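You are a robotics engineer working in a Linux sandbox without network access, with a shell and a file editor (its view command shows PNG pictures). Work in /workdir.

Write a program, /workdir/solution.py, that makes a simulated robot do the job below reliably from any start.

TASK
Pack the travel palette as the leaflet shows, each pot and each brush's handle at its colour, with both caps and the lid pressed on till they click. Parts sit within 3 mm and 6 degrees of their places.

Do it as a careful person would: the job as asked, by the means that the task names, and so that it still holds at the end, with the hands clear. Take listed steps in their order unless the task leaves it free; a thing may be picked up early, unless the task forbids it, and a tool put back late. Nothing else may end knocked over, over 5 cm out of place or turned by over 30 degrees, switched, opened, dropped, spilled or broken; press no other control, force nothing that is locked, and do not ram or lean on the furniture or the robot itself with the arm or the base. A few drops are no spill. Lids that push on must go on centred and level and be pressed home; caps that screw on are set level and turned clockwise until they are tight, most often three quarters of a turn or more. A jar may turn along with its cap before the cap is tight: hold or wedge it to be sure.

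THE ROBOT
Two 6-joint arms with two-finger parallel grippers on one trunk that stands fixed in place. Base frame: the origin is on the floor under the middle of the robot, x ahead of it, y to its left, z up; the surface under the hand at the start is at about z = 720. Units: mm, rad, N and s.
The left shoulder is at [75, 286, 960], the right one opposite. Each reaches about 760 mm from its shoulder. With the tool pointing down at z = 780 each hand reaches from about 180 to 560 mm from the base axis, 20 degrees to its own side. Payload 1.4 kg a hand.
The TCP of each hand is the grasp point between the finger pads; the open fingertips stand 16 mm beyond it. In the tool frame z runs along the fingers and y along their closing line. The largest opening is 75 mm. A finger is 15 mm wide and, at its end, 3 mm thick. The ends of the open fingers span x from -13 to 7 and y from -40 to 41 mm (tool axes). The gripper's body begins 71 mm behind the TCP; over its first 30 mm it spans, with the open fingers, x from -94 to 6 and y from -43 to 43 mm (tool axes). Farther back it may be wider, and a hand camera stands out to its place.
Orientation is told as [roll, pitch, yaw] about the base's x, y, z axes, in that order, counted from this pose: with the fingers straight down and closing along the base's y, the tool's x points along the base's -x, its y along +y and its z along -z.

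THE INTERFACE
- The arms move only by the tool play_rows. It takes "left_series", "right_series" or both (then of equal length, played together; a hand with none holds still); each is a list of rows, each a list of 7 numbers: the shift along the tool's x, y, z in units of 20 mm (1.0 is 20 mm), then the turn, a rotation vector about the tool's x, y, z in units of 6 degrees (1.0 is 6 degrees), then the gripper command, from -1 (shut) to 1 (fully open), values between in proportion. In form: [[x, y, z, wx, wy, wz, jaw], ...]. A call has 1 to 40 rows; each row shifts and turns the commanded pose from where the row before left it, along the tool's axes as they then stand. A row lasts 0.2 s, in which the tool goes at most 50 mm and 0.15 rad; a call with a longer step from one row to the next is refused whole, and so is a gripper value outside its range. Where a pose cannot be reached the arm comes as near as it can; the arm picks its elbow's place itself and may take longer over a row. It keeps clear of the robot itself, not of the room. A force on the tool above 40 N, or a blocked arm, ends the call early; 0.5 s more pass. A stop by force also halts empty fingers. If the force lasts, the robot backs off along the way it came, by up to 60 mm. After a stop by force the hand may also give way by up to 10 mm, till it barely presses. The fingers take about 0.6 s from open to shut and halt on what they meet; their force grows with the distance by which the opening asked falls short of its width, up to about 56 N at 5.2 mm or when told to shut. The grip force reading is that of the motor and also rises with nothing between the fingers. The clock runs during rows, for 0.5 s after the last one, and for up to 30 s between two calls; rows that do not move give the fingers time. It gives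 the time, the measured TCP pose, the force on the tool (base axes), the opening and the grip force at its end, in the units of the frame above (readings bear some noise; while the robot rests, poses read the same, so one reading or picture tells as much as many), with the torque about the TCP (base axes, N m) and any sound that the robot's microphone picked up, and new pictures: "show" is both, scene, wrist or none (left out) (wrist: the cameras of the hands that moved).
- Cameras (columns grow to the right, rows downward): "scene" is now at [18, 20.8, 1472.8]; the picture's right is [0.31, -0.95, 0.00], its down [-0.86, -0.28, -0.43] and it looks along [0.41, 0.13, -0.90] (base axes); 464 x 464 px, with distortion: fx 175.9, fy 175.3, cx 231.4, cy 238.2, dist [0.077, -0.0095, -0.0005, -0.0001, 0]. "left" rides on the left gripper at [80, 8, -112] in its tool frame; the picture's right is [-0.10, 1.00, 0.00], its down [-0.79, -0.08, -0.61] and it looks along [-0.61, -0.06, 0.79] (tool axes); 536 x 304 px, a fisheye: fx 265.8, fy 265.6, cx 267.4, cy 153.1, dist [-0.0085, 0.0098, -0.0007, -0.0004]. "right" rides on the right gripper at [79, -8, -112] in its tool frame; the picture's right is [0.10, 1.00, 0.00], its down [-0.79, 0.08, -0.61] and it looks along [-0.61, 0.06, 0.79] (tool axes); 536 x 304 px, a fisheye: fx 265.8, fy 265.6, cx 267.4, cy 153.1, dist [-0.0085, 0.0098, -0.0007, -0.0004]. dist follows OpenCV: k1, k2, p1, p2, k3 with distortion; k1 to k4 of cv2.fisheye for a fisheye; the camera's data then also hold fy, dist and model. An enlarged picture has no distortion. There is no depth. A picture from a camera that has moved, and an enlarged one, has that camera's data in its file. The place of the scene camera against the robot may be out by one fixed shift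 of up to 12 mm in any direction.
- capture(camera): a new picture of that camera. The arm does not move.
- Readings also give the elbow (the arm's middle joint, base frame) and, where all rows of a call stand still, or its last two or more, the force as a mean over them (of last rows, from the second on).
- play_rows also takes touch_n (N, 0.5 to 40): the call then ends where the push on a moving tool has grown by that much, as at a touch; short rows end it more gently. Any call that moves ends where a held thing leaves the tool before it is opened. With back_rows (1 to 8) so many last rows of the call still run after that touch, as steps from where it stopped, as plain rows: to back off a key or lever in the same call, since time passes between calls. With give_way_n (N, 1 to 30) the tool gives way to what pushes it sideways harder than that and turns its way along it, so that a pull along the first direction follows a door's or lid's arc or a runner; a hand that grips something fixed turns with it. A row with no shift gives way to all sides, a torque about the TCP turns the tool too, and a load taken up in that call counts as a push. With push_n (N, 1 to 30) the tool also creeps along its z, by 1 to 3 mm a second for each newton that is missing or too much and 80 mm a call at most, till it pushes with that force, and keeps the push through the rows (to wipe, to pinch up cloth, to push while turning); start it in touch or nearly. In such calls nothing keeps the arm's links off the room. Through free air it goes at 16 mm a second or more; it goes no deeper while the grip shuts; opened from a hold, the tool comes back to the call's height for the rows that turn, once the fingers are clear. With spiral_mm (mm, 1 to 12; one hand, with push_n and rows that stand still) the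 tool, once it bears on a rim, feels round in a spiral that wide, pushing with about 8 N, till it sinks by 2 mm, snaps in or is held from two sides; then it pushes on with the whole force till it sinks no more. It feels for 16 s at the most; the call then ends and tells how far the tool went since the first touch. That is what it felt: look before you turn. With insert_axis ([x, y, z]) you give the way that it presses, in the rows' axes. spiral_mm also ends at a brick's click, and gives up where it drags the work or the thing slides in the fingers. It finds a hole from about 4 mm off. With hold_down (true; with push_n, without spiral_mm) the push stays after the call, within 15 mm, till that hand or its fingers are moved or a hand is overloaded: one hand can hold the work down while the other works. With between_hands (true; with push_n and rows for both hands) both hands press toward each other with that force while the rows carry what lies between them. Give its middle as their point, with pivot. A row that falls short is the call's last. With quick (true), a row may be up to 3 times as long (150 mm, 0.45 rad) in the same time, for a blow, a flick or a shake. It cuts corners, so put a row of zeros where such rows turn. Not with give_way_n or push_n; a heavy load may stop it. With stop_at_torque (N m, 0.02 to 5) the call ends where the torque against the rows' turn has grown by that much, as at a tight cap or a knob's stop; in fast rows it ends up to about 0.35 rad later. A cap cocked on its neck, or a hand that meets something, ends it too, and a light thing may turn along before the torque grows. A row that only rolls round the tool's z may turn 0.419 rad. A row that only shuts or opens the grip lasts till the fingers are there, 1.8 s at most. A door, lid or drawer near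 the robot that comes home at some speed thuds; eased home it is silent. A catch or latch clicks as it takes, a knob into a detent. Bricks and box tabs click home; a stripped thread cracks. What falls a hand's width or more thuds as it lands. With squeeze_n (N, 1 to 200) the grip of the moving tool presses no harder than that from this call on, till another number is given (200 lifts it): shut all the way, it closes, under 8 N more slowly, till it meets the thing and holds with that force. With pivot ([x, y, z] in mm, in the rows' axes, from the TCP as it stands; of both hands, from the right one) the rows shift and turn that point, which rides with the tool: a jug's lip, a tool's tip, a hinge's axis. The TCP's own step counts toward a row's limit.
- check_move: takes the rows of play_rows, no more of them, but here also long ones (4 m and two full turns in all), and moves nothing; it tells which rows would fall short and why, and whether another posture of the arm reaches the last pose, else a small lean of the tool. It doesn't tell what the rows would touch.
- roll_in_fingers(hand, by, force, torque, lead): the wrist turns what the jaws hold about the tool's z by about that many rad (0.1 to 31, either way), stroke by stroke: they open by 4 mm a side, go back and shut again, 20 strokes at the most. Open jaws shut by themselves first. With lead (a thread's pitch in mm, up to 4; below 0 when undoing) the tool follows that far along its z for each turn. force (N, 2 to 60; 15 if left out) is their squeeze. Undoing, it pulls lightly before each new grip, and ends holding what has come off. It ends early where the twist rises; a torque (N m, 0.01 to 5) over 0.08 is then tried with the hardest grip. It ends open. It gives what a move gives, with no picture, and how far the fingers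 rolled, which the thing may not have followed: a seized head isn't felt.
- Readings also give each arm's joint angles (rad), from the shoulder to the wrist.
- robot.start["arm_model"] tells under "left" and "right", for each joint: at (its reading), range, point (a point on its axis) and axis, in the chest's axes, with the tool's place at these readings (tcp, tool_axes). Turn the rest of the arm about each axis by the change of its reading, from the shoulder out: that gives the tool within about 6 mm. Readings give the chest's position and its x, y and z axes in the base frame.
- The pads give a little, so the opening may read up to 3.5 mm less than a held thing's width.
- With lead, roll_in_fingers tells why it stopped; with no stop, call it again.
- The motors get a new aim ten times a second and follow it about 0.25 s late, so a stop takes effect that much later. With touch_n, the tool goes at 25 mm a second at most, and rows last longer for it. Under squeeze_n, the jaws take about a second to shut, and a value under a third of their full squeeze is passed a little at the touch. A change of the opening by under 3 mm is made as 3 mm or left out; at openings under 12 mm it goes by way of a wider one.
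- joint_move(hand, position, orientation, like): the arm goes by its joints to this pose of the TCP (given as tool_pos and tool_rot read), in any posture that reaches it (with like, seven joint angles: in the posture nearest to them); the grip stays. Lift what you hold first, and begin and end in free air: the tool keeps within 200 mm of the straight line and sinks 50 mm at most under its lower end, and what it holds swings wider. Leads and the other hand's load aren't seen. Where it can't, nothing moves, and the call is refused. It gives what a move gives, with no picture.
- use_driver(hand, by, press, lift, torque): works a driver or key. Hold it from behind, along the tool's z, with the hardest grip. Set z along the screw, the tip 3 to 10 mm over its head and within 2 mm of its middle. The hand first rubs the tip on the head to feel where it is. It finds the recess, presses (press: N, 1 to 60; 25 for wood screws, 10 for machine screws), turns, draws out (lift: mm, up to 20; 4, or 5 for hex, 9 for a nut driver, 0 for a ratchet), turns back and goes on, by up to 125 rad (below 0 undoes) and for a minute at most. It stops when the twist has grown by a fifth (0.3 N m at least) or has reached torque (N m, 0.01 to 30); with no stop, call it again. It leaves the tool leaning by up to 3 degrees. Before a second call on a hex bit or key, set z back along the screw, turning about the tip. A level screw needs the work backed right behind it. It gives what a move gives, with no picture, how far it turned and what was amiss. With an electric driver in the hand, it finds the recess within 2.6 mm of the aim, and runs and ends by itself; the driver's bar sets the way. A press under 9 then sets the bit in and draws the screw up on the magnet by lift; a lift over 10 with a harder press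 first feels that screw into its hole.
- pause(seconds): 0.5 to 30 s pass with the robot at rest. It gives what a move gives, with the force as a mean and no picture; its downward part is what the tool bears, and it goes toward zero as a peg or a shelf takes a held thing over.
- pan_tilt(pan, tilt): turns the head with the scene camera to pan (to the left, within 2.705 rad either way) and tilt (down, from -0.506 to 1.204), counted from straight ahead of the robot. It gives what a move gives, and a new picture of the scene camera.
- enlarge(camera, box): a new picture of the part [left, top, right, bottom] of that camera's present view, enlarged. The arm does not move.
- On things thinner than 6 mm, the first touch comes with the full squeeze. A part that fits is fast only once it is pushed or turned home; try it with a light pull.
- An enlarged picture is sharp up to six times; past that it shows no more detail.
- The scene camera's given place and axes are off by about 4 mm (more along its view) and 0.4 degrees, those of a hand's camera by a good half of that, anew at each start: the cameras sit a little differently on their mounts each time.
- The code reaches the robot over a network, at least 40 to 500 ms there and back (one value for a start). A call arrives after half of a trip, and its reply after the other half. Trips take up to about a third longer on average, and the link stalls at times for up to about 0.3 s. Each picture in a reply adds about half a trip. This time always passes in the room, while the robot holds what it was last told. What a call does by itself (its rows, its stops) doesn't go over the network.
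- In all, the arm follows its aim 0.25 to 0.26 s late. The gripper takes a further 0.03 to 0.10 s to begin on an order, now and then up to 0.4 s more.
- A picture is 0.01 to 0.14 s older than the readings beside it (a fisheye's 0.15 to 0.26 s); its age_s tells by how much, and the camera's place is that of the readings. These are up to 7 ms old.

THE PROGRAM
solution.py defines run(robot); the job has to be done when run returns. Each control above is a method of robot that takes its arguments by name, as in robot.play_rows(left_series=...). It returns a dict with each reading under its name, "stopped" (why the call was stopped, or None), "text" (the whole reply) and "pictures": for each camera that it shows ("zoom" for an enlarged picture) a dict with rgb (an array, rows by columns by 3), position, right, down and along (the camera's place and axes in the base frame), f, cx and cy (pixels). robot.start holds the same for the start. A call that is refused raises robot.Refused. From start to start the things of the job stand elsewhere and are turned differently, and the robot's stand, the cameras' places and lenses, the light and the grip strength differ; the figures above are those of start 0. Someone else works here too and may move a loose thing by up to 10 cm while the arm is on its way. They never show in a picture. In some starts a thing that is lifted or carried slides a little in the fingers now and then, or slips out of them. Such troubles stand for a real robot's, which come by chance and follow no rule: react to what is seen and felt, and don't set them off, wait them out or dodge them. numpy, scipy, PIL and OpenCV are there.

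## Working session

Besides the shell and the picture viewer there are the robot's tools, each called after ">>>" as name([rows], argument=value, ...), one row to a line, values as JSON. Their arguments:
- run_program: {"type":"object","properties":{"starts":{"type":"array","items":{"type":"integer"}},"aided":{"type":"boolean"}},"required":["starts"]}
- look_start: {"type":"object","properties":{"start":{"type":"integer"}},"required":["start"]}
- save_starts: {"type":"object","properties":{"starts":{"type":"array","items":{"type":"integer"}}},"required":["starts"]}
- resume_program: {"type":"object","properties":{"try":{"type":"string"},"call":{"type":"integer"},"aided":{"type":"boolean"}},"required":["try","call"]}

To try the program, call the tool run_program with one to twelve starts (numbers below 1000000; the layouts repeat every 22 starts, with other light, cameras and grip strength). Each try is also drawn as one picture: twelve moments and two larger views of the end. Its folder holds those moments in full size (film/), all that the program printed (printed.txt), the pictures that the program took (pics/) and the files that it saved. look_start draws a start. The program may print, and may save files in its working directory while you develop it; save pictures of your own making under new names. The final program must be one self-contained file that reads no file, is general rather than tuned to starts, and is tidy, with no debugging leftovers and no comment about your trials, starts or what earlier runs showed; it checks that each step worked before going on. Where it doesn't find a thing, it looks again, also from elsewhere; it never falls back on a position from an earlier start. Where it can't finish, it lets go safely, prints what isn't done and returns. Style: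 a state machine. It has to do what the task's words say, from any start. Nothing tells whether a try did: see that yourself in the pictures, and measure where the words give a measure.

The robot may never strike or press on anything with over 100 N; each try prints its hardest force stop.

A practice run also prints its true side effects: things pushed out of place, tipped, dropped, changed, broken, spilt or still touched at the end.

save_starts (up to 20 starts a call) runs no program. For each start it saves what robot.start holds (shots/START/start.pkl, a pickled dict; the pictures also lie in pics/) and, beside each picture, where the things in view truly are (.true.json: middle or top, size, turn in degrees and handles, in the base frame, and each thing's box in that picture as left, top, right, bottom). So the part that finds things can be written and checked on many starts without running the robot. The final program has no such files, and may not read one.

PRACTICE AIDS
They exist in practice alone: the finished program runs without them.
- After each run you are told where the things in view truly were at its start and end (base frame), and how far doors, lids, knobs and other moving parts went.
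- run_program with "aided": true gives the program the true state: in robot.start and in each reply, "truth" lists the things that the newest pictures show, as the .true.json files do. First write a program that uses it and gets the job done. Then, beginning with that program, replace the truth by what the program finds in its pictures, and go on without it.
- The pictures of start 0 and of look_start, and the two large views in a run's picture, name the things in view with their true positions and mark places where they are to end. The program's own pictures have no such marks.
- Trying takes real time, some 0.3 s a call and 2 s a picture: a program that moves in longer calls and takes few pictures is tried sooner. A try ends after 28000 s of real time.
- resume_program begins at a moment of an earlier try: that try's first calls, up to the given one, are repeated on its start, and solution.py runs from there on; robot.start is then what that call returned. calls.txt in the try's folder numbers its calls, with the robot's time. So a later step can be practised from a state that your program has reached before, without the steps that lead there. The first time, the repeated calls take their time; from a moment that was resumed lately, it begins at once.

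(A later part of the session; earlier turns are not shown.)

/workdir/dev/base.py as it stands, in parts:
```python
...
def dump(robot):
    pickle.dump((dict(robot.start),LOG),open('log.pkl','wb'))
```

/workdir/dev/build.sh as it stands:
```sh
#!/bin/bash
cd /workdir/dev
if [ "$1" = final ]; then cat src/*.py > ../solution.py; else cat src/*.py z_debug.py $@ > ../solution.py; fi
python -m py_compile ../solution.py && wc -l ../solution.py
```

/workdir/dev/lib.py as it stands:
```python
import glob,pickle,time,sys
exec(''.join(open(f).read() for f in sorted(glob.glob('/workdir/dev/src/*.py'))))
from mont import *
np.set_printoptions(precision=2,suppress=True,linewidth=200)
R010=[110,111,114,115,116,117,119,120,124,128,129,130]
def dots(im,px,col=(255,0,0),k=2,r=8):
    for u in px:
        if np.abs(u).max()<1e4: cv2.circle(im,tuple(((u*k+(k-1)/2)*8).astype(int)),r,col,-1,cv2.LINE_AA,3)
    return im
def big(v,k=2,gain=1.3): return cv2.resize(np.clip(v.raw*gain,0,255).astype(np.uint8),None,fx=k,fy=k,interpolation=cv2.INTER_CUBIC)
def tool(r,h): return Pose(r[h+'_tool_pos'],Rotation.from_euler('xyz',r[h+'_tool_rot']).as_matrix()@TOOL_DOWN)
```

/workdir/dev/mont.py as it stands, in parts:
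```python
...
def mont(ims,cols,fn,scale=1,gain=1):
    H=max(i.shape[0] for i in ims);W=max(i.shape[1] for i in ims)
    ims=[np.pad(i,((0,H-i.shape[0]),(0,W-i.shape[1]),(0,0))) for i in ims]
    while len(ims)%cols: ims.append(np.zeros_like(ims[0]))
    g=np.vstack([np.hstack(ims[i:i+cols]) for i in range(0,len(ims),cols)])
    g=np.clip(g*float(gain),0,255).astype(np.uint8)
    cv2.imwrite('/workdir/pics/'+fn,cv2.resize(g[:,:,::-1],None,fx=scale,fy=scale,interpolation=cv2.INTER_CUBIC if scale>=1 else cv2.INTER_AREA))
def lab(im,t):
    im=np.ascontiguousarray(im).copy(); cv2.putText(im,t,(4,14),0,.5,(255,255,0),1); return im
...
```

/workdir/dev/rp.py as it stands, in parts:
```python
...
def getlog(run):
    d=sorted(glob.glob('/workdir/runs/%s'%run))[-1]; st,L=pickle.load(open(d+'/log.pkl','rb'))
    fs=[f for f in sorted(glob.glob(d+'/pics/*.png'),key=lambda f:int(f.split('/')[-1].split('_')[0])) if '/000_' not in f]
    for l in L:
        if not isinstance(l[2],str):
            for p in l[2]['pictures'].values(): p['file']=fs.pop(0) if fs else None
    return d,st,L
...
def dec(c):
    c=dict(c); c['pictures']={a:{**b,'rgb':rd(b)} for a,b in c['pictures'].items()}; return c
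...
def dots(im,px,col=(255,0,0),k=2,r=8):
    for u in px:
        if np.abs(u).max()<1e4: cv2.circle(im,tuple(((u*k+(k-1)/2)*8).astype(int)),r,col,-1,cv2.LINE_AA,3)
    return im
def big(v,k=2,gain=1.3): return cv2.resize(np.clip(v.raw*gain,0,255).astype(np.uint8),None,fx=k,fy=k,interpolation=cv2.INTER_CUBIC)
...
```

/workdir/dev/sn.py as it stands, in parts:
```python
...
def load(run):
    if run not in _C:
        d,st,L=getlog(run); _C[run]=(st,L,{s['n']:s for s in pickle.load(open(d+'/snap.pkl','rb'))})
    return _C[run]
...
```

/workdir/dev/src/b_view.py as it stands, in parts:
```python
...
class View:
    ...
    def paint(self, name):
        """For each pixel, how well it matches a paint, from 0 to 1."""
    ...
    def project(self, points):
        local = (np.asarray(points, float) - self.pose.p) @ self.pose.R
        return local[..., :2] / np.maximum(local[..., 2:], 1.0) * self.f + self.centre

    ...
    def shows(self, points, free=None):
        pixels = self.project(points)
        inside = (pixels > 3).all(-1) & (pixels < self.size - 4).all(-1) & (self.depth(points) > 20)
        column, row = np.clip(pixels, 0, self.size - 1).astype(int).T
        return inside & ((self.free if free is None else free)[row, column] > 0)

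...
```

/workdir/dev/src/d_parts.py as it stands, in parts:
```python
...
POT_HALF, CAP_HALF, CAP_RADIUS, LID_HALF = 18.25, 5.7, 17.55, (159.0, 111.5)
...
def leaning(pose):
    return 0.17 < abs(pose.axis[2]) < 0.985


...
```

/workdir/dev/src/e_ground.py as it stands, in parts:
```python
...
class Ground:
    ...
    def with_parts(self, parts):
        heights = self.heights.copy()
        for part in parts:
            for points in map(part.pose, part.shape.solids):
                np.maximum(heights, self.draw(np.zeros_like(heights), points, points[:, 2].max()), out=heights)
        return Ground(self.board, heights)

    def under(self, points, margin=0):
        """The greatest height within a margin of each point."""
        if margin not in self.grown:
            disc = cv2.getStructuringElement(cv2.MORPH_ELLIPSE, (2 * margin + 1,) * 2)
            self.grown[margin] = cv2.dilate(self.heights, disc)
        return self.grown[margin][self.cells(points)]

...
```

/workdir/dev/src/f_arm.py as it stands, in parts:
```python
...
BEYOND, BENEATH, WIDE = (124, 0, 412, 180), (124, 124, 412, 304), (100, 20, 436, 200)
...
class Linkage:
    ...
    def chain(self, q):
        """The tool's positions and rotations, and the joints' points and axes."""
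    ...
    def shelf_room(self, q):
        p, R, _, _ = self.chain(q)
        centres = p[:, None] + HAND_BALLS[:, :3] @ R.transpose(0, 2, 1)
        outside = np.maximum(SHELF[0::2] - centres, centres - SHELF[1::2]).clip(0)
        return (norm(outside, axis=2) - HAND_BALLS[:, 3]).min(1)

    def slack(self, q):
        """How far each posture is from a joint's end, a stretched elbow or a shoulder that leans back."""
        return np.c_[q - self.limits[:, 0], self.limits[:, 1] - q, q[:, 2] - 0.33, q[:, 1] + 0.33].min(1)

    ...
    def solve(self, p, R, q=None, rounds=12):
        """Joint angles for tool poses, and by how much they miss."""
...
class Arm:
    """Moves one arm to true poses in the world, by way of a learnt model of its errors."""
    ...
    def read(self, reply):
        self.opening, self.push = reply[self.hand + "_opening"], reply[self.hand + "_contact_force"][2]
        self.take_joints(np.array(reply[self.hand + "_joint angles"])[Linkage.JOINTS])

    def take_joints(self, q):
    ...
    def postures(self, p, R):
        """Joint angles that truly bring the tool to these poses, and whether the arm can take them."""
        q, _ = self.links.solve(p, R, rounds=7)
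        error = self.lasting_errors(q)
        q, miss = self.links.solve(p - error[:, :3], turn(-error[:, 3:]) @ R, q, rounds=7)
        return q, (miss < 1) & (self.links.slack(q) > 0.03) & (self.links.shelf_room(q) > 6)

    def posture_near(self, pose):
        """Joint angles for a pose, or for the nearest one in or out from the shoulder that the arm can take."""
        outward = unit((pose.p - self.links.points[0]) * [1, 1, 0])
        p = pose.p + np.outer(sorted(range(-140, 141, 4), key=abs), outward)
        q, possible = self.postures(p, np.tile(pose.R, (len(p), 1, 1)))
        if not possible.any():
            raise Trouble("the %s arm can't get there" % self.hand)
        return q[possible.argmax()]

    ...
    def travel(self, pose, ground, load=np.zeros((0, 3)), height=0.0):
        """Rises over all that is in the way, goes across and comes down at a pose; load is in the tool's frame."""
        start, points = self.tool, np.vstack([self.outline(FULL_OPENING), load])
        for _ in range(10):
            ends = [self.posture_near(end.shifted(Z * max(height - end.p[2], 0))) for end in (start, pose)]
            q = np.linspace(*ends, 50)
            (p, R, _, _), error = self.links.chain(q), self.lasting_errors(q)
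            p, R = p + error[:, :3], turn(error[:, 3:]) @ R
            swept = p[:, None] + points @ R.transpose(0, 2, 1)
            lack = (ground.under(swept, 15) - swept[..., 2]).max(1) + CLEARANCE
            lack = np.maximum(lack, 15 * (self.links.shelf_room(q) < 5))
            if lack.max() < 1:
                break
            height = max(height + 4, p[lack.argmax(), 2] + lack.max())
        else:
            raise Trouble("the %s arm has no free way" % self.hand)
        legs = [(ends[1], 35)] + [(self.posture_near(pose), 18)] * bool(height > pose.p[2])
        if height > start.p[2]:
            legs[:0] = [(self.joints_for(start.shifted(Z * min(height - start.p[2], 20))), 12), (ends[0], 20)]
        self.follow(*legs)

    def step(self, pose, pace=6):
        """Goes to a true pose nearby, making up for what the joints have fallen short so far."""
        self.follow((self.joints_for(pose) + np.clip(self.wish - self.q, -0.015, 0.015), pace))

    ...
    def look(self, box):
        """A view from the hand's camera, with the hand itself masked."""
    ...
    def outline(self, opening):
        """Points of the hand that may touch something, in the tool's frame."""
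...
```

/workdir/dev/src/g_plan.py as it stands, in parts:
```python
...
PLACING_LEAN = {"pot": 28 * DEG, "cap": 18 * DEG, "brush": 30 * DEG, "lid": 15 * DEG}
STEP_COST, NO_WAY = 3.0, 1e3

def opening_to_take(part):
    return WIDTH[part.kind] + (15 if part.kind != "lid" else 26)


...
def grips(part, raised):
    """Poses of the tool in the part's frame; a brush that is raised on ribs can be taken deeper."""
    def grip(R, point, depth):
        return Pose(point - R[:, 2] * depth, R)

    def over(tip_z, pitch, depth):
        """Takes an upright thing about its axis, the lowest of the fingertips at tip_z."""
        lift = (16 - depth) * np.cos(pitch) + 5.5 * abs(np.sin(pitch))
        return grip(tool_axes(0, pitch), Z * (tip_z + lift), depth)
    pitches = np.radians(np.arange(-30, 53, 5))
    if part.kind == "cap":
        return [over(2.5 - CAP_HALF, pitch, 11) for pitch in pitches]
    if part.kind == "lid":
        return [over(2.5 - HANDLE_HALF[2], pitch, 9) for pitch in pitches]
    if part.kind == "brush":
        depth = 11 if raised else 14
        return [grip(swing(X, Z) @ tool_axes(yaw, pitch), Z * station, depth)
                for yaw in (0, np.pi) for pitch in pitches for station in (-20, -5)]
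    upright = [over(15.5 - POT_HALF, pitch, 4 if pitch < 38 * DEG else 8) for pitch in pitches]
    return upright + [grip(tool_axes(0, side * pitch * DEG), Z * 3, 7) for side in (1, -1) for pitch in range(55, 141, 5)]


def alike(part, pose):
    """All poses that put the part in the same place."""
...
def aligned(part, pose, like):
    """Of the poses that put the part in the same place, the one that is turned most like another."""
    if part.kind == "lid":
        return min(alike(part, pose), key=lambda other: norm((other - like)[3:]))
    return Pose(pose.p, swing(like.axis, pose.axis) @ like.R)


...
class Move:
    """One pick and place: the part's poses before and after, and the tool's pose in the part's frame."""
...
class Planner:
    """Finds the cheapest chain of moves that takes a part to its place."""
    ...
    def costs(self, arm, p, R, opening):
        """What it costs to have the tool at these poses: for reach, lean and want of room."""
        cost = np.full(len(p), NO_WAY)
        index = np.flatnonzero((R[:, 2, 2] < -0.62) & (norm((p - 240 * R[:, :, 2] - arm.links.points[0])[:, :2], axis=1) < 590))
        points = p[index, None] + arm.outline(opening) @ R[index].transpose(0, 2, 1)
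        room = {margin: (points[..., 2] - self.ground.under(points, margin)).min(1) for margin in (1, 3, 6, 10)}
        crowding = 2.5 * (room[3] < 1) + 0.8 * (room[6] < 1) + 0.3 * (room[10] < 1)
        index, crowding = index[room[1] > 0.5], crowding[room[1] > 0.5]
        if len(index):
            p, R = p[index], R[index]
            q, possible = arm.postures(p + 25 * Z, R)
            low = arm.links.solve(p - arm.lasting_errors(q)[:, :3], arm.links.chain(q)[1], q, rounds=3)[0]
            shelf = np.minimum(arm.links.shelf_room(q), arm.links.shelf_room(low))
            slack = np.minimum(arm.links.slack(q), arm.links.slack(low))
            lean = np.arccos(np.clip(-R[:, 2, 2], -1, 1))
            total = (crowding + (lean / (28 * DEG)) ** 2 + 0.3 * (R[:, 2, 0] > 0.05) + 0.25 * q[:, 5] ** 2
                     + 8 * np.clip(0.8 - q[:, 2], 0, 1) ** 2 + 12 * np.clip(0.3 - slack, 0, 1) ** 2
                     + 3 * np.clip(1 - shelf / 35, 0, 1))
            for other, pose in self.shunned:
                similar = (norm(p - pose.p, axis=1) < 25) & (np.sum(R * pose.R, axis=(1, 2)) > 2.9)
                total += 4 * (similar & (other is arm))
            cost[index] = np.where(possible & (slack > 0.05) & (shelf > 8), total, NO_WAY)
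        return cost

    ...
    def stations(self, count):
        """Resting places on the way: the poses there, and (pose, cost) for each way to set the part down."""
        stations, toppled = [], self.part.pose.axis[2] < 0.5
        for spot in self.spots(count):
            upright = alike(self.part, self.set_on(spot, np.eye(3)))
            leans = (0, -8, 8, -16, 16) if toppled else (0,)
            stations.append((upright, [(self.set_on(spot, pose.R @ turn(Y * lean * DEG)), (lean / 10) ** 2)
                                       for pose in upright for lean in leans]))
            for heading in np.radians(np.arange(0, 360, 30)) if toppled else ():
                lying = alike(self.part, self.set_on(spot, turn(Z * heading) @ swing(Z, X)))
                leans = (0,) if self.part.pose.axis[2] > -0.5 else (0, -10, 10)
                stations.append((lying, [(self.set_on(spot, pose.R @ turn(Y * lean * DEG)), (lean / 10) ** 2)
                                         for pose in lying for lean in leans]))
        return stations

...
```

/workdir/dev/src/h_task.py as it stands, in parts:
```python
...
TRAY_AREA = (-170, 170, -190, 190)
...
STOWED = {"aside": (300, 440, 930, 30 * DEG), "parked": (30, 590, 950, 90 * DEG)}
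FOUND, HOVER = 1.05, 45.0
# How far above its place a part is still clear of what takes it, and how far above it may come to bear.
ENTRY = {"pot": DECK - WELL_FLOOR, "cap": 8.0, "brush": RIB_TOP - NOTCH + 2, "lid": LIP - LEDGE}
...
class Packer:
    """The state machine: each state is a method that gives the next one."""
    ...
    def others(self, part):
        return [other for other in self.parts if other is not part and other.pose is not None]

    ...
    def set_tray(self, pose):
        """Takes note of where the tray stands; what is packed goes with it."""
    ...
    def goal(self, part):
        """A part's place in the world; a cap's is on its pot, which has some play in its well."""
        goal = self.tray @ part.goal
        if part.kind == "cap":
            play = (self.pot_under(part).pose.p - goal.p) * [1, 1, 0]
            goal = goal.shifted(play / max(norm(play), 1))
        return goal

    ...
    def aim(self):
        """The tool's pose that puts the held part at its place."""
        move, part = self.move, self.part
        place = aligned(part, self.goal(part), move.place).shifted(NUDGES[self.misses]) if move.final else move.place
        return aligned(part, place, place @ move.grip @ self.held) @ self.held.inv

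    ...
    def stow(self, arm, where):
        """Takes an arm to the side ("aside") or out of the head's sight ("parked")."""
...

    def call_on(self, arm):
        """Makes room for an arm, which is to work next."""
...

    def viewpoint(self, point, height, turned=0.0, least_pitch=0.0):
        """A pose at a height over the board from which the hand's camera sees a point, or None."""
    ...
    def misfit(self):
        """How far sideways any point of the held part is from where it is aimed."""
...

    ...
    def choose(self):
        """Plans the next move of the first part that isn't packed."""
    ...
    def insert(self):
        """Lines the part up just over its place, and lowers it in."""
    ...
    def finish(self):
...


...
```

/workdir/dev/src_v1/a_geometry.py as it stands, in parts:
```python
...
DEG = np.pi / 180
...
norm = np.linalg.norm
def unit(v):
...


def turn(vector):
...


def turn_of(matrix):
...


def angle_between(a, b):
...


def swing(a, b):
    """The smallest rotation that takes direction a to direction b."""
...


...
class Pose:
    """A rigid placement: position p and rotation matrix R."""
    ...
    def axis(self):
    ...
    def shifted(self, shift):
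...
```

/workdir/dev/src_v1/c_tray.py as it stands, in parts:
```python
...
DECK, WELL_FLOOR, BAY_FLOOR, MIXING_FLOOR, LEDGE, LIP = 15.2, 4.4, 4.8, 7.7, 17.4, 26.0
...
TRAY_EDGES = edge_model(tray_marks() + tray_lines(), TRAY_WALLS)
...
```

```bash
cd /workdir/dev && cat > z_debug.py <<'E'


# ======== development wrapper
import pickle, time, traceback
np.set_printoptions(precision=1, suppress=True, linewidth=220)
_LOG = []
class _Spy:
    def __init__(s, robot): s._r = robot; s.start = robot.start; s.Refused = robot.Refused; s.n = 0; s.t = 0; s.truth = {}
    def __getattr__(s, name):
        f = getattr(s._r, name)
        def call(**k):
            s.n += 1
            try: r = f(**k)
            except s.Refused as e:
                _LOG.append((name, k, str(e))); raise
            c = dict(r); c['pictures'] = {a: {**b, 'rgb': int(b['rgb'].sum())} for a, b in (r.get('pictures') or {}).items()}
            _LOG.append((name, k, c)); s.t = r.get('time_s', s.t)
            s.truth.update({t['name']: t for t in r.get('truth') or []})
            odd = {a: b for a, b in r.items() if b and ('sound' in a or 'hear' in a or a == 'stopped')}
            if odd: print('   #%d' % s.n, odd)
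            return r
        return call
def _yp(P): return '%d/%d' % (np.degrees(np.arctan2(-P.R[0, 1], P.R[1, 1])), np.degrees(np.arcsin(-P.R[2, 0])))
def _d(v): return np.r_[v[:3], np.degrees(v[3:])]
def _wrap(name, after, cls=None):
    cls = cls or Packer; f = getattr(cls, name)
    def g(self, *a, **k):
        r = f(self, *a, **k); after(self, r, *a); return r
    g.__name__ = name; setattr(cls, name, g)
def _plan(P, r):
    m = P.move
    if m and P.part: print('#%d %.0fs PLAN %s %s %s>%s %s' % (P.robot.n, P.robot.t, P.part.name, m.arm.hand, _yp(m.source @ m.grip), _yp(m.place @ m.grip), 'final' if m.final else m.place.p))
_wrap('choose', _plan)
_wrap('survey', lambda P, r: print('#%d SURVEY tray' % P.robot.n, P.tray.p, 'lost', [p.name for p in P.parts if p.lost], 'packed', sum(p.packed for p in P.parts)))
_wrap('grasp', lambda P, r: print('  #%d grasp open %.1f' % (P.robot.n, P.arm.opening), _d(P.held - P.move.grip.inv)))
_wrap('inspect', lambda P, r: print('  #%d inspect' % P.robot.n, int(r), 'held', _d(P.held - P.move.grip.inv), 'to go', _d(P.aim() - P.arm.tool), 'misfit %.1f' % P.misfit()))
_wrap('seek', lambda P, r: print('#%d SEEK' % P.robot.n, P.part.name, r.__name__))
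_wrap('lift_again', lambda P, r: print('  #%d AGAIN' % P.robot.n, P.part.name))
_wrap('set_tray', lambda P, r, a: print('  #%d TRAY' % P.robot.n, P.tray.p))
def _ver(P, r):
    p = P.part
    if P.move.final: print('  #%d VERIFY %s %s' % (P.robot.n, p.name, 'ok' if p.packed else 'NOT'), _d(p.pose - aligned(p, P.goal(p), p.pose)))
_wrap('verify', _ver)
_FIT = {}
_wrap('sight', lambda P, r, *a: _FIT.update(f=r))
_wrap('anchor', lambda P, r, *a: _FIT.update(a=r))
_tr = Packer.track
def _track(P, *a):
    b = P.part.pose; r = _tr(P, *a); f = _FIT['f']
    print('  #%d track' % P.robot.n, 'A%d' % _FIT['a'], *(('s%.2f c%.2f' % (f.support, f.colour), P.part.pose.p - (b.p if b else 0), 'z%.1f tilt%.0f' % (P.part.pose.p[2], np.degrees(angle_between(P.part.pose.axis, Z)))) if r else ('NONE',)))
    return r
Packer.track = _track
_l = Arm.lower
def _lower(s, h):
    b = s.tool; aim = PK.aim() if PK.held is not None else b; g = _l(s, h)
    print('  #%d lower from' % s.robot.n, (aim - b)[:2], 'to', _d(aim - s.tool)[[0, 1, 3, 4, 5]], 'gap %.1f F %.1f' % (g, s.push)); return g
Arm.lower = _lower
_pr = Arm.press
def _press(s):
    b = s.tool; r = _pr(s); print('  #%d press' % s.robot.n, r, _d(s.tool - b), 'F %.1f' % s.push); return r
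Arm.press = _press
_SNAP = []
def _pp(P): return None if P is None else (P.p.copy(), P.R.copy())
_lk = Arm.look
def _look(s, *a, **k):
    v = _lk(s, *a, **k); P = PK; m = P.move
    _SNAP.append(dict(n=s.robot.n, hand=s.hand, tool=_pp(s.tool), mount=_pp(s.mount), opening=s.opening, balance=s.balance, calibrated=s.calibrated, q=s.q, lash=s.lash, reading=_pp(s.reading),
        errors=s.errors.copy(), doubt=s.doubt.astype('f4'), parts=[(_pp(p.pose), p.packed, p.clicked, p.lost) for p in P.parts], part=P.parts.index(P.part) if P.part else None, held=_pp(P.held), tray=_pp(P.tray), board=_pp(P.board),
        move=m and (_pp(m.grip), _pp(m.source), _pp(m.place), m.final), where=[f.name for f in traceback.extract_stack()[-7:-1] if f.name not in ('g', '_track')], truth={a: dict(b) for a, b in s.robot.truth.items() if 'shirt' not in a}))
    return v
Arm.look = _look
def _main(P): P.run()
def run(robot):
    import sys, io
    global PK
    spy = _Spy(robot); t0 = time.process_time(); live = 'FAKE' not in globals(); out = sys.stdout
    if live: sys.stdout = io.StringIO()
    try:
        PK = Packer(spy); _main(PK)
        if live: PK.head.look(PK.tray, TRAY_AREA)
    except Exception: print('CRASH', traceback.format_exc())
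    print('END calls %d time %.0f cpu %.0f packed %d' % (spy.n, spy.t, time.process_time() - t0, sum(p.packed for p in PK.parts)))
    if live:
        text, sys.stdout = sys.stdout.getvalue(), out
        open('debug.txt', 'w').write(text); pickle.dump(_SNAP, open('snap.pkl', 'wb')); pickle.dump((dict(robot.start), _LOG), open('log.pkl', 'wb'))
        print('\n'.join([l[:110] for l in text.splitlines() if l[:5] in ('Troub', 'CRASH', 'END c', 'Not d')][-6:]))
E
cat > t10.py <<'E'
"""Dry run of planner and travel on a perfect kinematic robot."""
from lib import *
import json
class Fake:
    class Refused(Exception): pass
    def __init__(s,st): s.start=st; s.rows=0; s.worst=[9,99]
    def play_rows(s,**k):
        r=dict(s.start,stopped=None,text='')
        for a in s.arms:
            rows=np.array(k.get(a.hand+'_series',np.zeros((0,7)))); s.rows+=len(rows)
            if len(rows): assert norm(rows[:,:3],axis=1).max()*20<50 and norm(rows[:,3:6],axis=1).max()*6*DEG<.15 and len(rows)<=40
            r[a.hand+'_joint angles']=np.insert(a.wish,2,0)
        return r
def layout(s,parts):
    T={}
    for f in glob.glob(f'/workdir/shots/{s}/pics/*.true.json'):
        for t in json.load(open(f))['things']: T[t['name']]=t
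    c=np.array(T['sable brush']['centre'])+[7,291,0]; c=np.round((c[:2]-[15,30])/50)*50+[15,30]; tray=Pose([*c,729])
    for p in parts:
        x=T.get('travel palette lid' if p.kind=='lid' else p.name)
        if x is None: assert p.kind=='lid'; x=dict(centre=[c[0],c[1]+315],yaw=0)
        if p.kind=='lid': p.pose=Pose([*x['centre'][:2],769],turn(Z*x['yaw']*DEG))
        elif p.kind=='brush': p.pose=Pose([*x['centre'][:2],749],swing(Z,X))
        elif x['tilt']>80: p.pose=Pose([*x['centre'][:2],737.3],swing(Z,X))
        elif p.kind=='cap': p.pose=Pose(x['centre'],turn(-Y*x['tilt']*DEG))
        else: p.pose=Pose([*x['centre'][:2],x['foot_top_z'][0]+18.25])
        p.lost=False
    return tray
def yp(P): return '%d/%d'%(np.degrees(np.arctan2(-P.R[0,1],P.R[1,1])),np.degrees(np.arcsin(-P.R[2,0])))
_play=Arm.play
def play(s,w,**k):
    f=s.robot; q=np.array(w); f.worst=[min(f.worst[0],s.links.slack(q).min()),min(f.worst[1],s.links.shelf_room(q).min())]; _play(s,w,**k)
Arm.play=play
def dry(s,verbose):
    st=pickle.load(open(f'/workdir/shots/{s}/start.pkl','rb')); f=Fake(st); P=Packer(f); f.arms=P.arms; out=[]; t0=time.time(); n=0
    for a in P.arms: P.stow(a,'parked'); a.calibrated=True
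    P.set_tray(layout(s,P.parts)); P.audited=True
    for a in P.arms:
        P.call_on(a)
        for y, height, turned, pitch in ((0, 140, 0, 0), (-50, 110, 30, 0), (50, 110, -30, 0), (0, 90, 0, 25)):
            pose = P.viewpoint(P.tray([0, y + 20 + 50 * min(a.side, 0), DECK]), height, turned * DEG, pitch * DEG)
            if pose: P.travel(pose)
            else: out.append('noview')
    while True:
        nxt=P.choose(); p,m=P.part,P.move
        if nxt==P.finish: break
        if m is None: out.append('NONE '+p.name); break
        p.attempts+=1; n+=1; o='%s%s %s%s>%s'%(p.paint[:3],p.kind[0],m.arm.hand[0].upper(),yp(m.source@m.grip),yp(m.place@m.grip))+('' if m.final else '@%d,%d'%tuple(m.place.p[:2])); bad=''
        try:
            for pose,held in ((m.source@m.grip,None),(m.place@m.grip,m.grip.inv)):
                P.held=held; up=pose.shifted(Z*(HOVER if held is None else ENTRY[p.kind]+22)); P.travel(up)
                if norm(m.arm.tool.p-up.p)>1: bad+=' off%.0f'%norm(m.arm.tool.p-up.p)
                m.arm.step(pose); m.arm.step(pose)
                if norm(m.arm.tool.p-pose.p)>1: bad+=' MISS'
            P.held=None; m.arm.step(pose.shifted(Z*34))
        except Trouble as e: bad+=' TROUBLE %s'%e; P.held=None
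        if verbose or bad or abs(m.source.axis[2])<.5 and not p.slim or abs((m.source@m.grip).axis[2])<.78: out.append(o+bad)
        p.pose=m.place if m.place.axis[2]<.5 else Pose([*m.place.p[:2],m.place.p[2] if m.final else 729+(18.25 if p.kind=='pot' else 5.7)],m.place.R if p.slim else np.eye(3))
        p.packed=m.final
    P.finish()
    print(s,P.tray.p[:2],'%.0fs moves %d rows %d slack %.2f shelf %.0f'%(time.time()-t0,n,f.rows,*f.worst),' | '.join(out),flush=True)
if __name__=='__main__':
    for s in sys.argv[1:]: dry(int(s.rstrip('v')),s[-1]=='v')
E
export OMP_NUM_THREADS=1; ./build.sh; (python t10.py 0v 1 2 3 4 5 6 7 8 9 10 > /tmp/a.txt 2>&1 &  python t10.py 11 12 13 14 15 16 17 18 19 20 21 > /tmp/b.txt 2>&1; wait); cat /tmp/a.txt /tmp/b.txt
```

```text
1893 ../solution.py
0 [465. 180.] 24s moves 20 rows 1780 slack 0.04 shelf 23 redp R12/5>36/5@326,-50 | redp L-48/10>36/9 | grep R12/0>59/0@326,-50 | grep L-48/5>-12/5 | blap R12/14>48/14@326,-50 | blap L-48/5>-12/5 | blup L-48/25>-36/25 | yelp R12/19>48/19 | orap R12/34>59/35 | brop R24/0>59/0@326,-50 | brop L-48/0>-12/0 | whip R12/0>59/0@326,-50 | whip L-48/10>48/9 | whic R12/0>59/0@326,-50 | whic L-48/0>0/0 | bluc L180/-6>0/14 | blab L0/15>0/15 | purb L0/5>0/5 | orab R0/10>0/10 | azul L0/0>-90/0
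1 [415.  80.] 13s moves 10 rows 984 slack 0.03 shelf 30 NONE white pot cap
2 [415. 130.] 13s moves 11 rows 1049 slack 0.08 shelf 32 NONE white pot cap
3 [465. 130.] 22s moves 21 rows 1834 slack 0.07 shelf 14 
4 [515. 230.] 22s moves 21 rows 1863 slack 0.05 shelf 62 orap R24/50>48/49@376,0
5 [415.  80.] 25s moves 17 rows 1483 slack -0.06 shelf 26 blap R0/20>59/20@276,-100 | blap L-120/29>-108/-44@276,50 TROUBLE the left arm can't get there
6 [465. 230.] 23s moves 19 rows 1616 slack 0.02 shelf 38 orap R0/40>119/40@326,0 | orap R119/-34>59/47@326,0 TROUBLE the right arm has no free way
7 [415. 280.] 18s moves 18 rows 1583 slack 0.05 shelf 14 
8 [465. 280.] 17s moves 17 rows 1498 slack 0.06 shelf 49 grep L-48/25>0/25 off4
9 [415. 130.] 17s moves 17 rows 1469 slack 0.05 shelf 30 
10 [515.  80.] 22s moves 21 rows 1856 slack 0.04 shelf 64 orap R0/45>36/45@376,0
11 [365. 230.] 14s moves 10 rows 1069 slack -0.09 shelf 18 NONE blue pot cap
12 [415. 280.] 18s moves 17 rows 1512 slack 0.04 shelf 32 
13 [415.  80.] 17s moves 17 rows 1471 slack 0.03 shelf 27 
14 [415. 230.] 23s moves 20 rows 1712 slack 0.08 shelf 12 orap R0/25>59/25@276,-50 | orap R59/-24>96/49@276,0
15 [415. 280.] 16s moves 17 rows 1497 slack 0.04 shelf 25 
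16 [465. 130.] 23s moves 22 rows 1898 slack 0.08 shelf 36 orap R12/29>0/29 off4
17 [415. 230.] 18s moves 18 rows 1557 slack 0.07 shelf 17 
18 [415. 230.] 16s moves 16 rows 1434 slack -0.02 shelf 34 
19 [465. 230.] 24s moves 19 rows 1665 slack 0.04 shelf 13 blap R0/35>119/35@326,-50 | blap R119/-39>48/41@326,0
20 [365. 280.] 24s moves 11 rows 1132 slack 0.15 shelf 15 orap R0/20>-59/20@306,-50 | orap R120/34>-12/-39@226,0 | NONE blue pot cap
21 [465. 130.] 23s moves 21 rows 1849 slack 0.06 shelf 36 orap R12/29>0/29 off4
```

```bash
cd /workdir/dev && cat > e21.py <<'E'
from t10 import *
for s in range(22):
    st=pickle.load(open(f'/workdir/shots/{s}/start.pkl','rb')); f=Fake(st); P=Packer(f); P.set_tray(layout(s,P.parts))
    for p in P.parts[:8]: p.pose=P.goal(p)
    o=[]
    for p in P.parts[8:10]:
        pl=Planner(P.arms,P.ground.with_parts(P.others(p)),p,[])
        T=[a@g for a in alike(p,p.pose) for g in pl.grips]; pp=np.array([t.p for t in T]); R=np.array([t.R for t in T])
        o.append('%s %s t%.0f'%(p.paint,p.pose.p.round(),np.degrees(angle_between(p.pose.axis,Z))))
        for arm in P.arms:
            c=pl.costs(arm,pp,R,opening_to_take(p)); ok=c<NO_WAY
            pts=pp[:,None]+arm.outline(opening_to_take(p))@R.transpose(0,2,1); room=(pts[...,2]-pl.ground.under(pts,1)).min(1)
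            q,miss=arm.links.solve(pp,R,rounds=15); kin=(miss<1)&(arm.links.slack(q)>.05); sh=arm.links.shelf_room(q)
            o.append('%s n%d min%.1f (room %d kin %d shelf %d)'%(arm.hand[0],ok.sum(),min(c.min(),99),(room>.5).sum(),((room>.5)&kin).sum(),((room>.5)&kin&(sh>8)).sum()))
    if s in(1,2,3,7,11,14,17,19,20): print(s,*o)
E
OMP_NUM_THREADS=1 python e21.py
```

```text
1 white [ 241. -346.  732.] t22 l n0 min99.0 (room 258 kin 0 shelf 0) r n0 min99.0 (room 258 kin 76 shelf 0) blue [ 285. -265.  735.] t0 l n25 min1.4 (room 490 kin 41 shelf 26) r n224 min0.1 (room 485 kin 295 shelf 234)
2 white [ 245. -293.  733.] t27 l n0 min99.0 (room 208 kin 8 shelf 0) r n0 min99.0 (room 208 kin 52 shelf 0) blue [ 294. -222.  735.] t0 l n42 min0.8 (room 486 kin 74 shelf 48) r n246 min0.0 (room 489 kin 303 shelf 253)
3 white [ 335. -282.  735.] t0 l n16 min2.0 (room 504 kin 19 shelf 17) r n313 min0.0 (room 501 kin 321 shelf 313) blue [ 293. -216.  732.] t24 l n33 min1.2 (room 218 kin 91 shelf 36) r n38 min0.4 (room 218 kin 97 shelf 38)
7 white [ 263. -159.  733.] t29 l n2 min2.7 (room 95 kin 40 shelf 2) r n0 min99.0 (room 95 kin 68 shelf 0) blue [267. -30. 735.] t0 l n147 min0.3 (room 480 kin 288 shelf 151) r n165 min0.3 (room 484 kin 306 shelf 168)
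11 white [ 235. -182.  735.] t0 l n29 min1.7 (room 504 kin 212 shelf 30) r n47 min1.1 (room 501 kin 301 shelf 47) blue [ 194. -121.  733.] t26 l n0 min99.0 (room 228 kin 166 shelf 0) r n0 min99.0 (room 228 kin 160 shelf 0)
14 white [ 243. -193.  732.] t25 l n3 min3.3 (room 213 kin 138 shelf 4) r n0 min99.0 (room 213 kin 104 shelf 0) blue [246. -84. 734.] t29 l n1 min3.8 (room 224 kin 167 shelf 1) r n0 min99.0 (room 224 kin 156 shelf 0)
17 white [ 241. -168.  732.] t21 l n4 min2.9 (room 284 kin 177 shelf 4) r n0 min99.0 (room 285 kin 166 shelf 0) blue [ 285. -115.  735.] t0 l n166 min0.0 (room 490 kin 253 shelf 168) r n216 min0.0 (room 485 kin 308 shelf 222)
19 white [ 335. -182.  735.] t0 l n91 min0.5 (room 504 kin 107 shelf 99) r n313 min0.0 (room 501 kin 323 shelf 313) blue [ 294. -110.  733.] t25 l n66 min0.6 (room 251 kin 169 shelf 69) r n62 min0.4 (room 251 kin 160 shelf 64)
20 white [ 235. -132.  735.] t0 l n36 min1.4 (room 503 kin 267 shelf 37) r n52 min1.1 (room 501 kin 315 shelf 52) blue [195. -60. 733.] t27 l n0 min99.0 (room 208 kin 159 shelf 0) r n0 min99.0 (room 208 kin 155 shelf 0)
```

```bash
cd /workdir/dev && cat > ed.py <<'E'
def sub(f,a,b):
    f='/workdir/dev/src/'+f if '/' not in f else f
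    s=open(f).read(); assert s.count(a)==1,(f,a,s.count(a)); open(f,'w').write(s.replace(a,b))
E
python - <<'E'
from ed import sub
sub('g_plan.py','''        return [over(2.5 - CAP_HALF, pitch, 11) for pitch in pitches]
''','''        return [over(2.5 - CAP_HALF, pitch * DEG, 11) for pitch in range(-65, 61, 5)]
''')
sub('g_plan.py','''            leans = (0, -8, 8, -16, 16) if toppled else (0,)
''','''            leans = (0, -8, 8, -16, 16) if toppled else (0, -12, 12, -24, 24) if leaning(self.part.pose) else (0,)
''')
sub('g_plan.py','arm.postures(p + 25 * Z, R)','arm.postures(p + HOVER * Z, R)')
sub('g_plan.py','STEP_COST, NO_WAY = 3.0, 1e3','STEP_COST, NO_WAY, HOVER = 3.0, 1e3, 45.0')
sub('h_task.py','FOUND, HOVER = 1.05, 45.0','FOUND = 1.05')
sub('f_arm.py','''        """Joint angles for a pose, or for the nearest one in or out from the shoulder that the arm can take."""
        outward = unit((pose.p - self.links.points[0]) * [1, 1, 0])
        p = pose.p + np.outer(sorted(range(-140, 141, 4), key=abs), outward)
        q, possible = self.postures(p, np.tile(pose.R, (len(p), 1, 1)))
''','''        """Joint angles for a pose or, if need be, for one that is farther in or out or more upright."""
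        outward = unit((pose.p - self.links.points[0]) * [1, 1, 0])
        righting = turn_of(swing(pose.axis, 0.2 * outward - Z))
        changes = itertools.product(range(-120, 121, 5), (0, 0.1, 0.25, 0.5, 1))
        shifts, shares = np.array(sorted(changes, key=lambda change: abs(change[0]) + 150 * change[1])).T
        q, possible = self.postures(pose.p + np.outer(shifts, outward), turn(np.outer(shares, righting)) @ pose.R)
''')
E
export OMP_NUM_THREADS=1;  (python t10.py 1v 2v 5 6 7v > /tmp/a.txt 2>&1 &  python t10.py 11v 20v 14v 17 19 4 > /tmp/b.txt 2>&1; wait); cat /tmp/a.txt /tmp/b.txt | sed -E 's/(red|gre|blu|yel|bro|whi)p [^|]*\| //g; s/(bla|pur|ora)b [^|]*\| //g'
```

```text
1 [415.  80.] 24s moves 18 rows 1603 slack 0.03 shelf 10 blap R-12/5>59/5@276,0 | blap L-12/-10>36/-9 | orap R0/10>36/9 | whic R-11/-13>96/-22@276,-50 | whic L-167/9>-24/10 | bluc R12/-9>0/-10@276,-50 | bluc L-167/9>-12/10 | azul L-4/0>-90/0
2 [415. 130.] 25s moves 19 rows 1629 slack 0.11 shelf 28 blap R72/5>59/5@276,-50 | blap L-59/0>-12/0 | orap R12/14>36/14 | whic R0/-18>48/-21@276,-50 | whic L-59/5>-12/5 | bluc R24/0>59/0@276,-50 | bluc L-59/5>-12/5 | azul L0/0>-90/0
5 [415.  80.] 31s moves 17 rows 1507 slack -0.06 shelf 22 blap R0/25>59/25@276,-100 | blap R59/-24>144/49@276,50
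6 [465. 230.] 31s moves 21 rows 1812 slack 0.05 shelf 38 orap R0/40>119/40@326,0 | orap R119/-34>59/47@326,0 TROUBLE the right arm has no free way
7 [415. 280.] 22s moves 18 rows 1588 slack 0.06 shelf 31 blap R24/10>59/10@276,20 | blap L-59/0>-12/0 | orap R24/20>72/19@316,-40 | orap L-72/0>-12/0 | whic R0/-16>-72/-33@316,-40 | whic L-72/0>24/0 | bluc L-59/0>12/0 | azul L0/0>-90/0
11 [365. 230.] 25s moves 16 rows 1478 slack 0.14 shelf 6 blap R-59/-19>12/-19@226,-50 | blap L-36/-14>0/-14 | orap R24/30>59/29 | whic L36/-14>12/-14 | bluc R0/-29>-59/-31@286,-90 | bluc L-96/0>12/0 | azul L0/0>-90/0
20 [365. 280.] 45s moves 18 rows 1569 slack 0.05 shelf 6 blap L-48/35>0/35 | orap R0/20>89/20@306,-50 | orap R89/0>59/0@246,-50 | orap R59/-24>132/49@226,0 | orap L-36/-14>0/-14 | whic L0/-14>24/-15 | bluc R-10/-28>-59/-31@286,-40 | bluc L-96/0>12/0 | azul L0/0>-90/0
14 [415. 230.] 37s moves 21 rows 1713 slack 0.08 shelf 12 blap R-36/5>59/5@276,0 | blap L-59/0>-12/0 | orap R0/25>89/25@276,-150 | orap R89/-24>96/49@276,0 TROUBLE the right arm has no free way | orap L-59/0>-12/0 | whic L-169/20>-96/33@276,0 | whic L-48/0>12/0 | bluc R0/-11>-12/-27@276,-50 | bluc L-48/0>12/0 | azul L0/0>-90/0
17 [415. 230.] 24s moves 19 rows 1616 slack 0.09 shelf 27 
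19 [465. 230.] 30s moves 20 rows 1762 slack 0.09 shelf 13 blap R0/35>119/35@326,-50 | blap R119/-39>48/41@326,0
4 [515. 230.] 27s moves 21 rows 1851 slack 0.13 shelf 38 orap R24/50>48/49@376,0
```

```bash
cd /workdir/dev && cat > e22.py <<'E'
import t10
from t10 import *
_t=Arm.travel
def tr(self,pose,ground,load=np.zeros((0,3)),height=0.):
    try: _t(self,pose,ground,load,height)
    except Trouble:
        start=self.tool; print('start',start.p,yp(start),self.q,'end',pose.p,yp(pose)); points=np.vstack([self.outline(75),load])
        for height in (780,820,860,900):
            ends=[self.posture_near(e.shifted(Z*max(height-e.p[2],0))) for e in (start,pose)]; q=np.linspace(*ends,11); p,R,_,_=self.links.chain(q)
            sw=p[:,None]+points@R.transpose(0,2,1); print(height,*ends,'\n z',p[:,2].round(),'x',p[:,0].round(),'lack',((ground.under(sw,15)-sw[...,2]).max(1)+22).round(),'shelf',self.links.shelf_room(q).round())
        sys.exit()
Arm.travel=tr
dry(int(sys.argv[1]),False)
E
export OMP_NUM_THREADS=1; python e22.py 6 > /tmp/a.txt & python e22.py 14 > /tmp/b.txt; wait; cat /tmp/a.txt /tmp/b.txt
```

```text
start [322.49   6.08 752.08] 119/-35 [ 1.13  1.22  1.07  1.22  2.06 -0.87] end [323.65  -4.07 789.72] 59/47
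780 [ 1.13  1.16  1.08  1.28  2.06 -0.87] [ 0.78  0.4   2.44 -0.5   1.38 -0.18] 
 z [780. 767. 756. 747. 742. 741. 743. 750. 760. 773. 790.] x [322. 324. 326. 328. 330. 332. 333. 333. 332. 329. 324.] lack [12. 24. 42. 52. 58. 61. 57. 52. 41. 17.  2.] shelf [39. 48. 57. 65. 71. 72. 72. 71. 68. 63. 57.]
820 [ 1.13  1.08  1.07  1.37  2.06 -0.87] [ 0.78  0.29  2.41 -0.36  1.38 -0.18] 
 z [820. 807. 796. 788. 783. 781. 782. 787. 795. 806. 820.] x [322. 324. 326. 328. 330. 331. 332. 333. 332. 329. 324.] lack [-28. -13.   1.  11.  18.  21.  18.  15.   6. -16. -29.] shelf [38. 46. 54. 62. 69. 70. 71. 70. 68. 64. 59.]
860 [ 1.13  1.02  1.02  1.48  2.06 -0.87] [ 0.78  0.16  2.36 -0.18  1.38 -0.18] 
 z [860. 849. 840. 834. 829. 827. 828. 832. 839. 849. 860.] x [322. 324. 326. 328. 329. 331. 332. 332. 331. 328. 324.] lack [-68. -55. -43. -35. -29. -25. -28. -31. -39. -59. -69.] shelf [48. 54. 61. 69. 78. 79. 79. 79. 79. 78. 68.]
900 [ 1.13  0.89  1.07  1.5   2.02 -0.9 ] [ 0.78  0.06  2.28  0.    1.38 -0.18] 
 z [900. 892. 884. 879. 875. 874. 875. 878. 883. 891. 900.] x [319. 321. 322. 324. 325. 327. 328. 329. 328. 327. 324.] lack [-108. -103.  -91.  -84.  -78.  -76.  -74.  -79.  -84. -101. -109.] shelf [ 76.  79.  85.  92. 100. 100. 100. 101. 102.  97.  86.]
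start [ 276.   -144.04  752.69] 89/-25 [ 0.89  0.78  1.9   0.81  1.84 -0.63] end [276.47  -4.43 790.98] 96/49
780 [ 0.89  0.7   1.9   0.89  1.84 -0.63] [ 0.72  0.39  2.4  -0.24  0.91 -0.75] 
 z [780. 767. 757. 750. 746. 745. 748. 755. 764. 776. 791.] x [276. 273. 271. 271. 271. 273. 274. 276. 277. 277. 276.] lack [ 5. 10. 33. 47. 55. 56. 51. 36. 31. 17. -5.] shelf [34. 33. 33. 34. 35. 36. 37. 39. 40. 41. 41.]
820 [ 0.89  0.6   1.87  1.01  1.84 -0.63] [ 0.72  0.29  2.38 -0.11  0.91 -0.75] 
 z [820. 806. 795. 787. 782. 780. 782. 787. 796. 807. 820.] x [276. 273. 271. 271. 271. 272. 274. 275. 277. 277. 276.] lack [-35. -29.  -5.  10.  19.  21.  18.   4.  -1. -13. -34.] shelf [36. 36. 37. 36. 36. 37. 38. 39. 41. 43. 44.]
860 [ 0.89  0.52  1.82  1.15  1.84 -0.63] [ 0.72  0.16  2.32  0.07  0.91 -0.75] 
 z [860. 846. 835. 828. 823. 821. 823. 828. 836. 847. 860.] x [276. 273. 271. 271. 271. 272. 274. 275. 276. 277. 276.] lack [-75. -70. -46. -31. -22. -20. -24. -37. -41. -54. -74.] shelf [55. 54. 55. 56. 54. 53. 54. 55. 57. 60. 63.]
900 [ 0.89  0.45  1.75  1.29  1.84 -0.63] [ 0.72  0.07  2.23  0.25  0.91 -0.75] 
 z [900. 887. 876. 868. 864. 862. 864. 869. 877. 887. 900.] x [276. 273. 271. 271. 271. 272. 273. 275. 276. 277. 276.] lack [-115. -110.  -86.  -72.  -63.  -61.  -64.  -78.  -82.  -94. -114.] shelf [84. 76. 72. 70. 70. 71. 73. 75. 77. 80. 84.]
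```

```bash
cd /workdir/dev && python - <<'E'
from ed import sub
sub('f_arm.py','height = max(height + 4, p[lack.argmax(), 2] + lack.max())','height = max(height, p[lack.argmax(), 2]) + lack.max() + 1')
E
export OMP_NUM_THREADS=1;  (python t10.py 6 > /tmp/a.txt 2>&1 &  python t10.py 14 > /tmp/b.txt 2>&1; wait); cat /tmp/a.txt /tmp/b.txt
cat > sn.py <<'E'
"""Rebuild wrist views from snap.pkl (v2) for offline tests."""
from lib import *
from rp import getlog,dec
class FR:
    class Refused(Exception): pass
    def __init__(s,st): s.start=st
    def enlarge(s,**k): return {'pictures':{'zoom':s.pic}}
_C={}
def load(run):
    if run not in _C:
        d,st,L=getlog(run); _C[run]=(st,L,{s['n']:s for s in pickle.load(open(d+'/snap.pkl','rb'))})
    return _C[run]
def PP(x): return None if x is None else Pose(*x)
def state(run,n):
    st,L,S=load(run); s=S[n]; fr=FR(st); P=Packer(fr); P.board=PP(s['board']); P.set_tray(PP(s['tray']))
    for p,x in zip(P.parts,s['parts']): p.pose=PP(x[0]); p.packed,p.clicked,p.lost=x[1:]
    P.part=None if s['part'] is None else P.parts[s['part']]; P.held=PP(s['held'])
    P.arm=arm=P.arms[s['hand']=='right']; arm.mount=PP(s['mount']); arm.opening=s['opening']; arm.balance=s['balance']; arm.calibrated=s['calibrated']
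    if s['move']: P.move=Move(arm,*map(PP,s['move'][:3]),s['move'][3])
    arm.q=s['q']; arm.lash=s['lash']; arm.take_joints(arm.q); arm.errors=s['errors'].copy(); arm.doubt=s['doubt'].astype(float); arm.take_joints=lambda *a: None
    fr.pic=dec(L[n-1][2])['pictures']['zoom']
    return P,arm,arm.look(BEYOND),s
def draw(view,part,pose,im=None,col=(255,0,0),k=1):
    im=big(view,k,1.2) if im is None else im
    pts=(TRAY_EDGES if part is None else part.shape.edges)(pose,view.pose.p)[0]; return dots(im,view.project(pts[view.shows(pts)]),col,k,6)
def truth_of(s,part):
    for k,t in s['truth'].items():
        if k==part.name or (part.kind=='lid' and 'lid' in k): return t
def show(items,cols=3,scale=1):
    """items: (run,n); draws the expected part (red) and tray (green)"""
    ims=[]
    for run,n in items:
        P,arm,v,s=state(run,n); im=draw(v,None,P.tray,col=(0,255,0))
        if P.part and P.part.pose: draw(v,P.part,arm.tool@P.held if P.held else P.part.pose,im)
        ims.append(lab(im,'%s #%d'%(run,n)))
    mont(ims,cols,'m.png',scale=scale)
if __name__=='__main__':
    show([(sys.argv[1],int(n)) for n in sys.argv[2:]],cols=min(3,len(sys.argv)-2))
E
python t11.py 2>&1 | tail -3 | cut -c1-200; ./build.sh
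```

```text
6 [465. 230.] 33s moves 21 rows 1849 slack 0.09 shelf 38 orap R0/40>119/40@326,0 | orap R119/-34>59/47@326,0
14 [415. 230.] 40s moves 21 rows 1758 slack 0.07 shelf 12 orap R0/25>89/25@276,-150 | orap R89/-24>96/49@276,0
    st,L=load('010_start%d'%s); T=Pose(L[1][2][1]+[0,0,729]); c=cal[s]['scene']; line=[]; g=Ground(T)
                                                                                            ~~~~~~^^^
TypeError: Ground.__init__() missing 1 required positional argument: 'heights'
1895 ../solution.py
```

```bash
cd /workdir/dev && cat t11.py
```

```text
# offline survey check on the 010 data
from lib import *
cal=pickle.load(open('cal010.pkl','rb'))
for s in R010:
    st,L=load('010_start%d'%s); T=Pose(L[1][2][1]+[0,0,729]); c=cal[s]['scene']; line=[]; g=Ground(T)
    v=View(L[2][1]['pictures']['zoom'],Pose(*c[0]),c[2]); v2=View(L[3][1]['pictures']['zoom'],Pose(*c[0]),c[2])
    for part in leaflet_parts():
        w=v2 if part.kind=='lid' else v
        F=search_part(w,part,g,w.free); t=L[-1][1].get('travel palette lid' if part.kind=='lid' else part.name)
        if not F: line.append(part.paint+part.kind[0]+':NONE'); continue
        f=F[0]; P=g.seated(part,f.pose) or f.pose; e=norm(P.p[:2]-t['centre'][:2]); dz=P.p[2]-t['centre'][2]-{'lid':16}.get(part.kind,0)
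        if e>3.5 or abs(dz)>2.6 or f.score<1.2: line.append('%s%s %.2f e%.0f dz%.0f'%(part.paint[:3],part.kind[0],f.score,e,dz))
    print(s,'|'.join(line))
```

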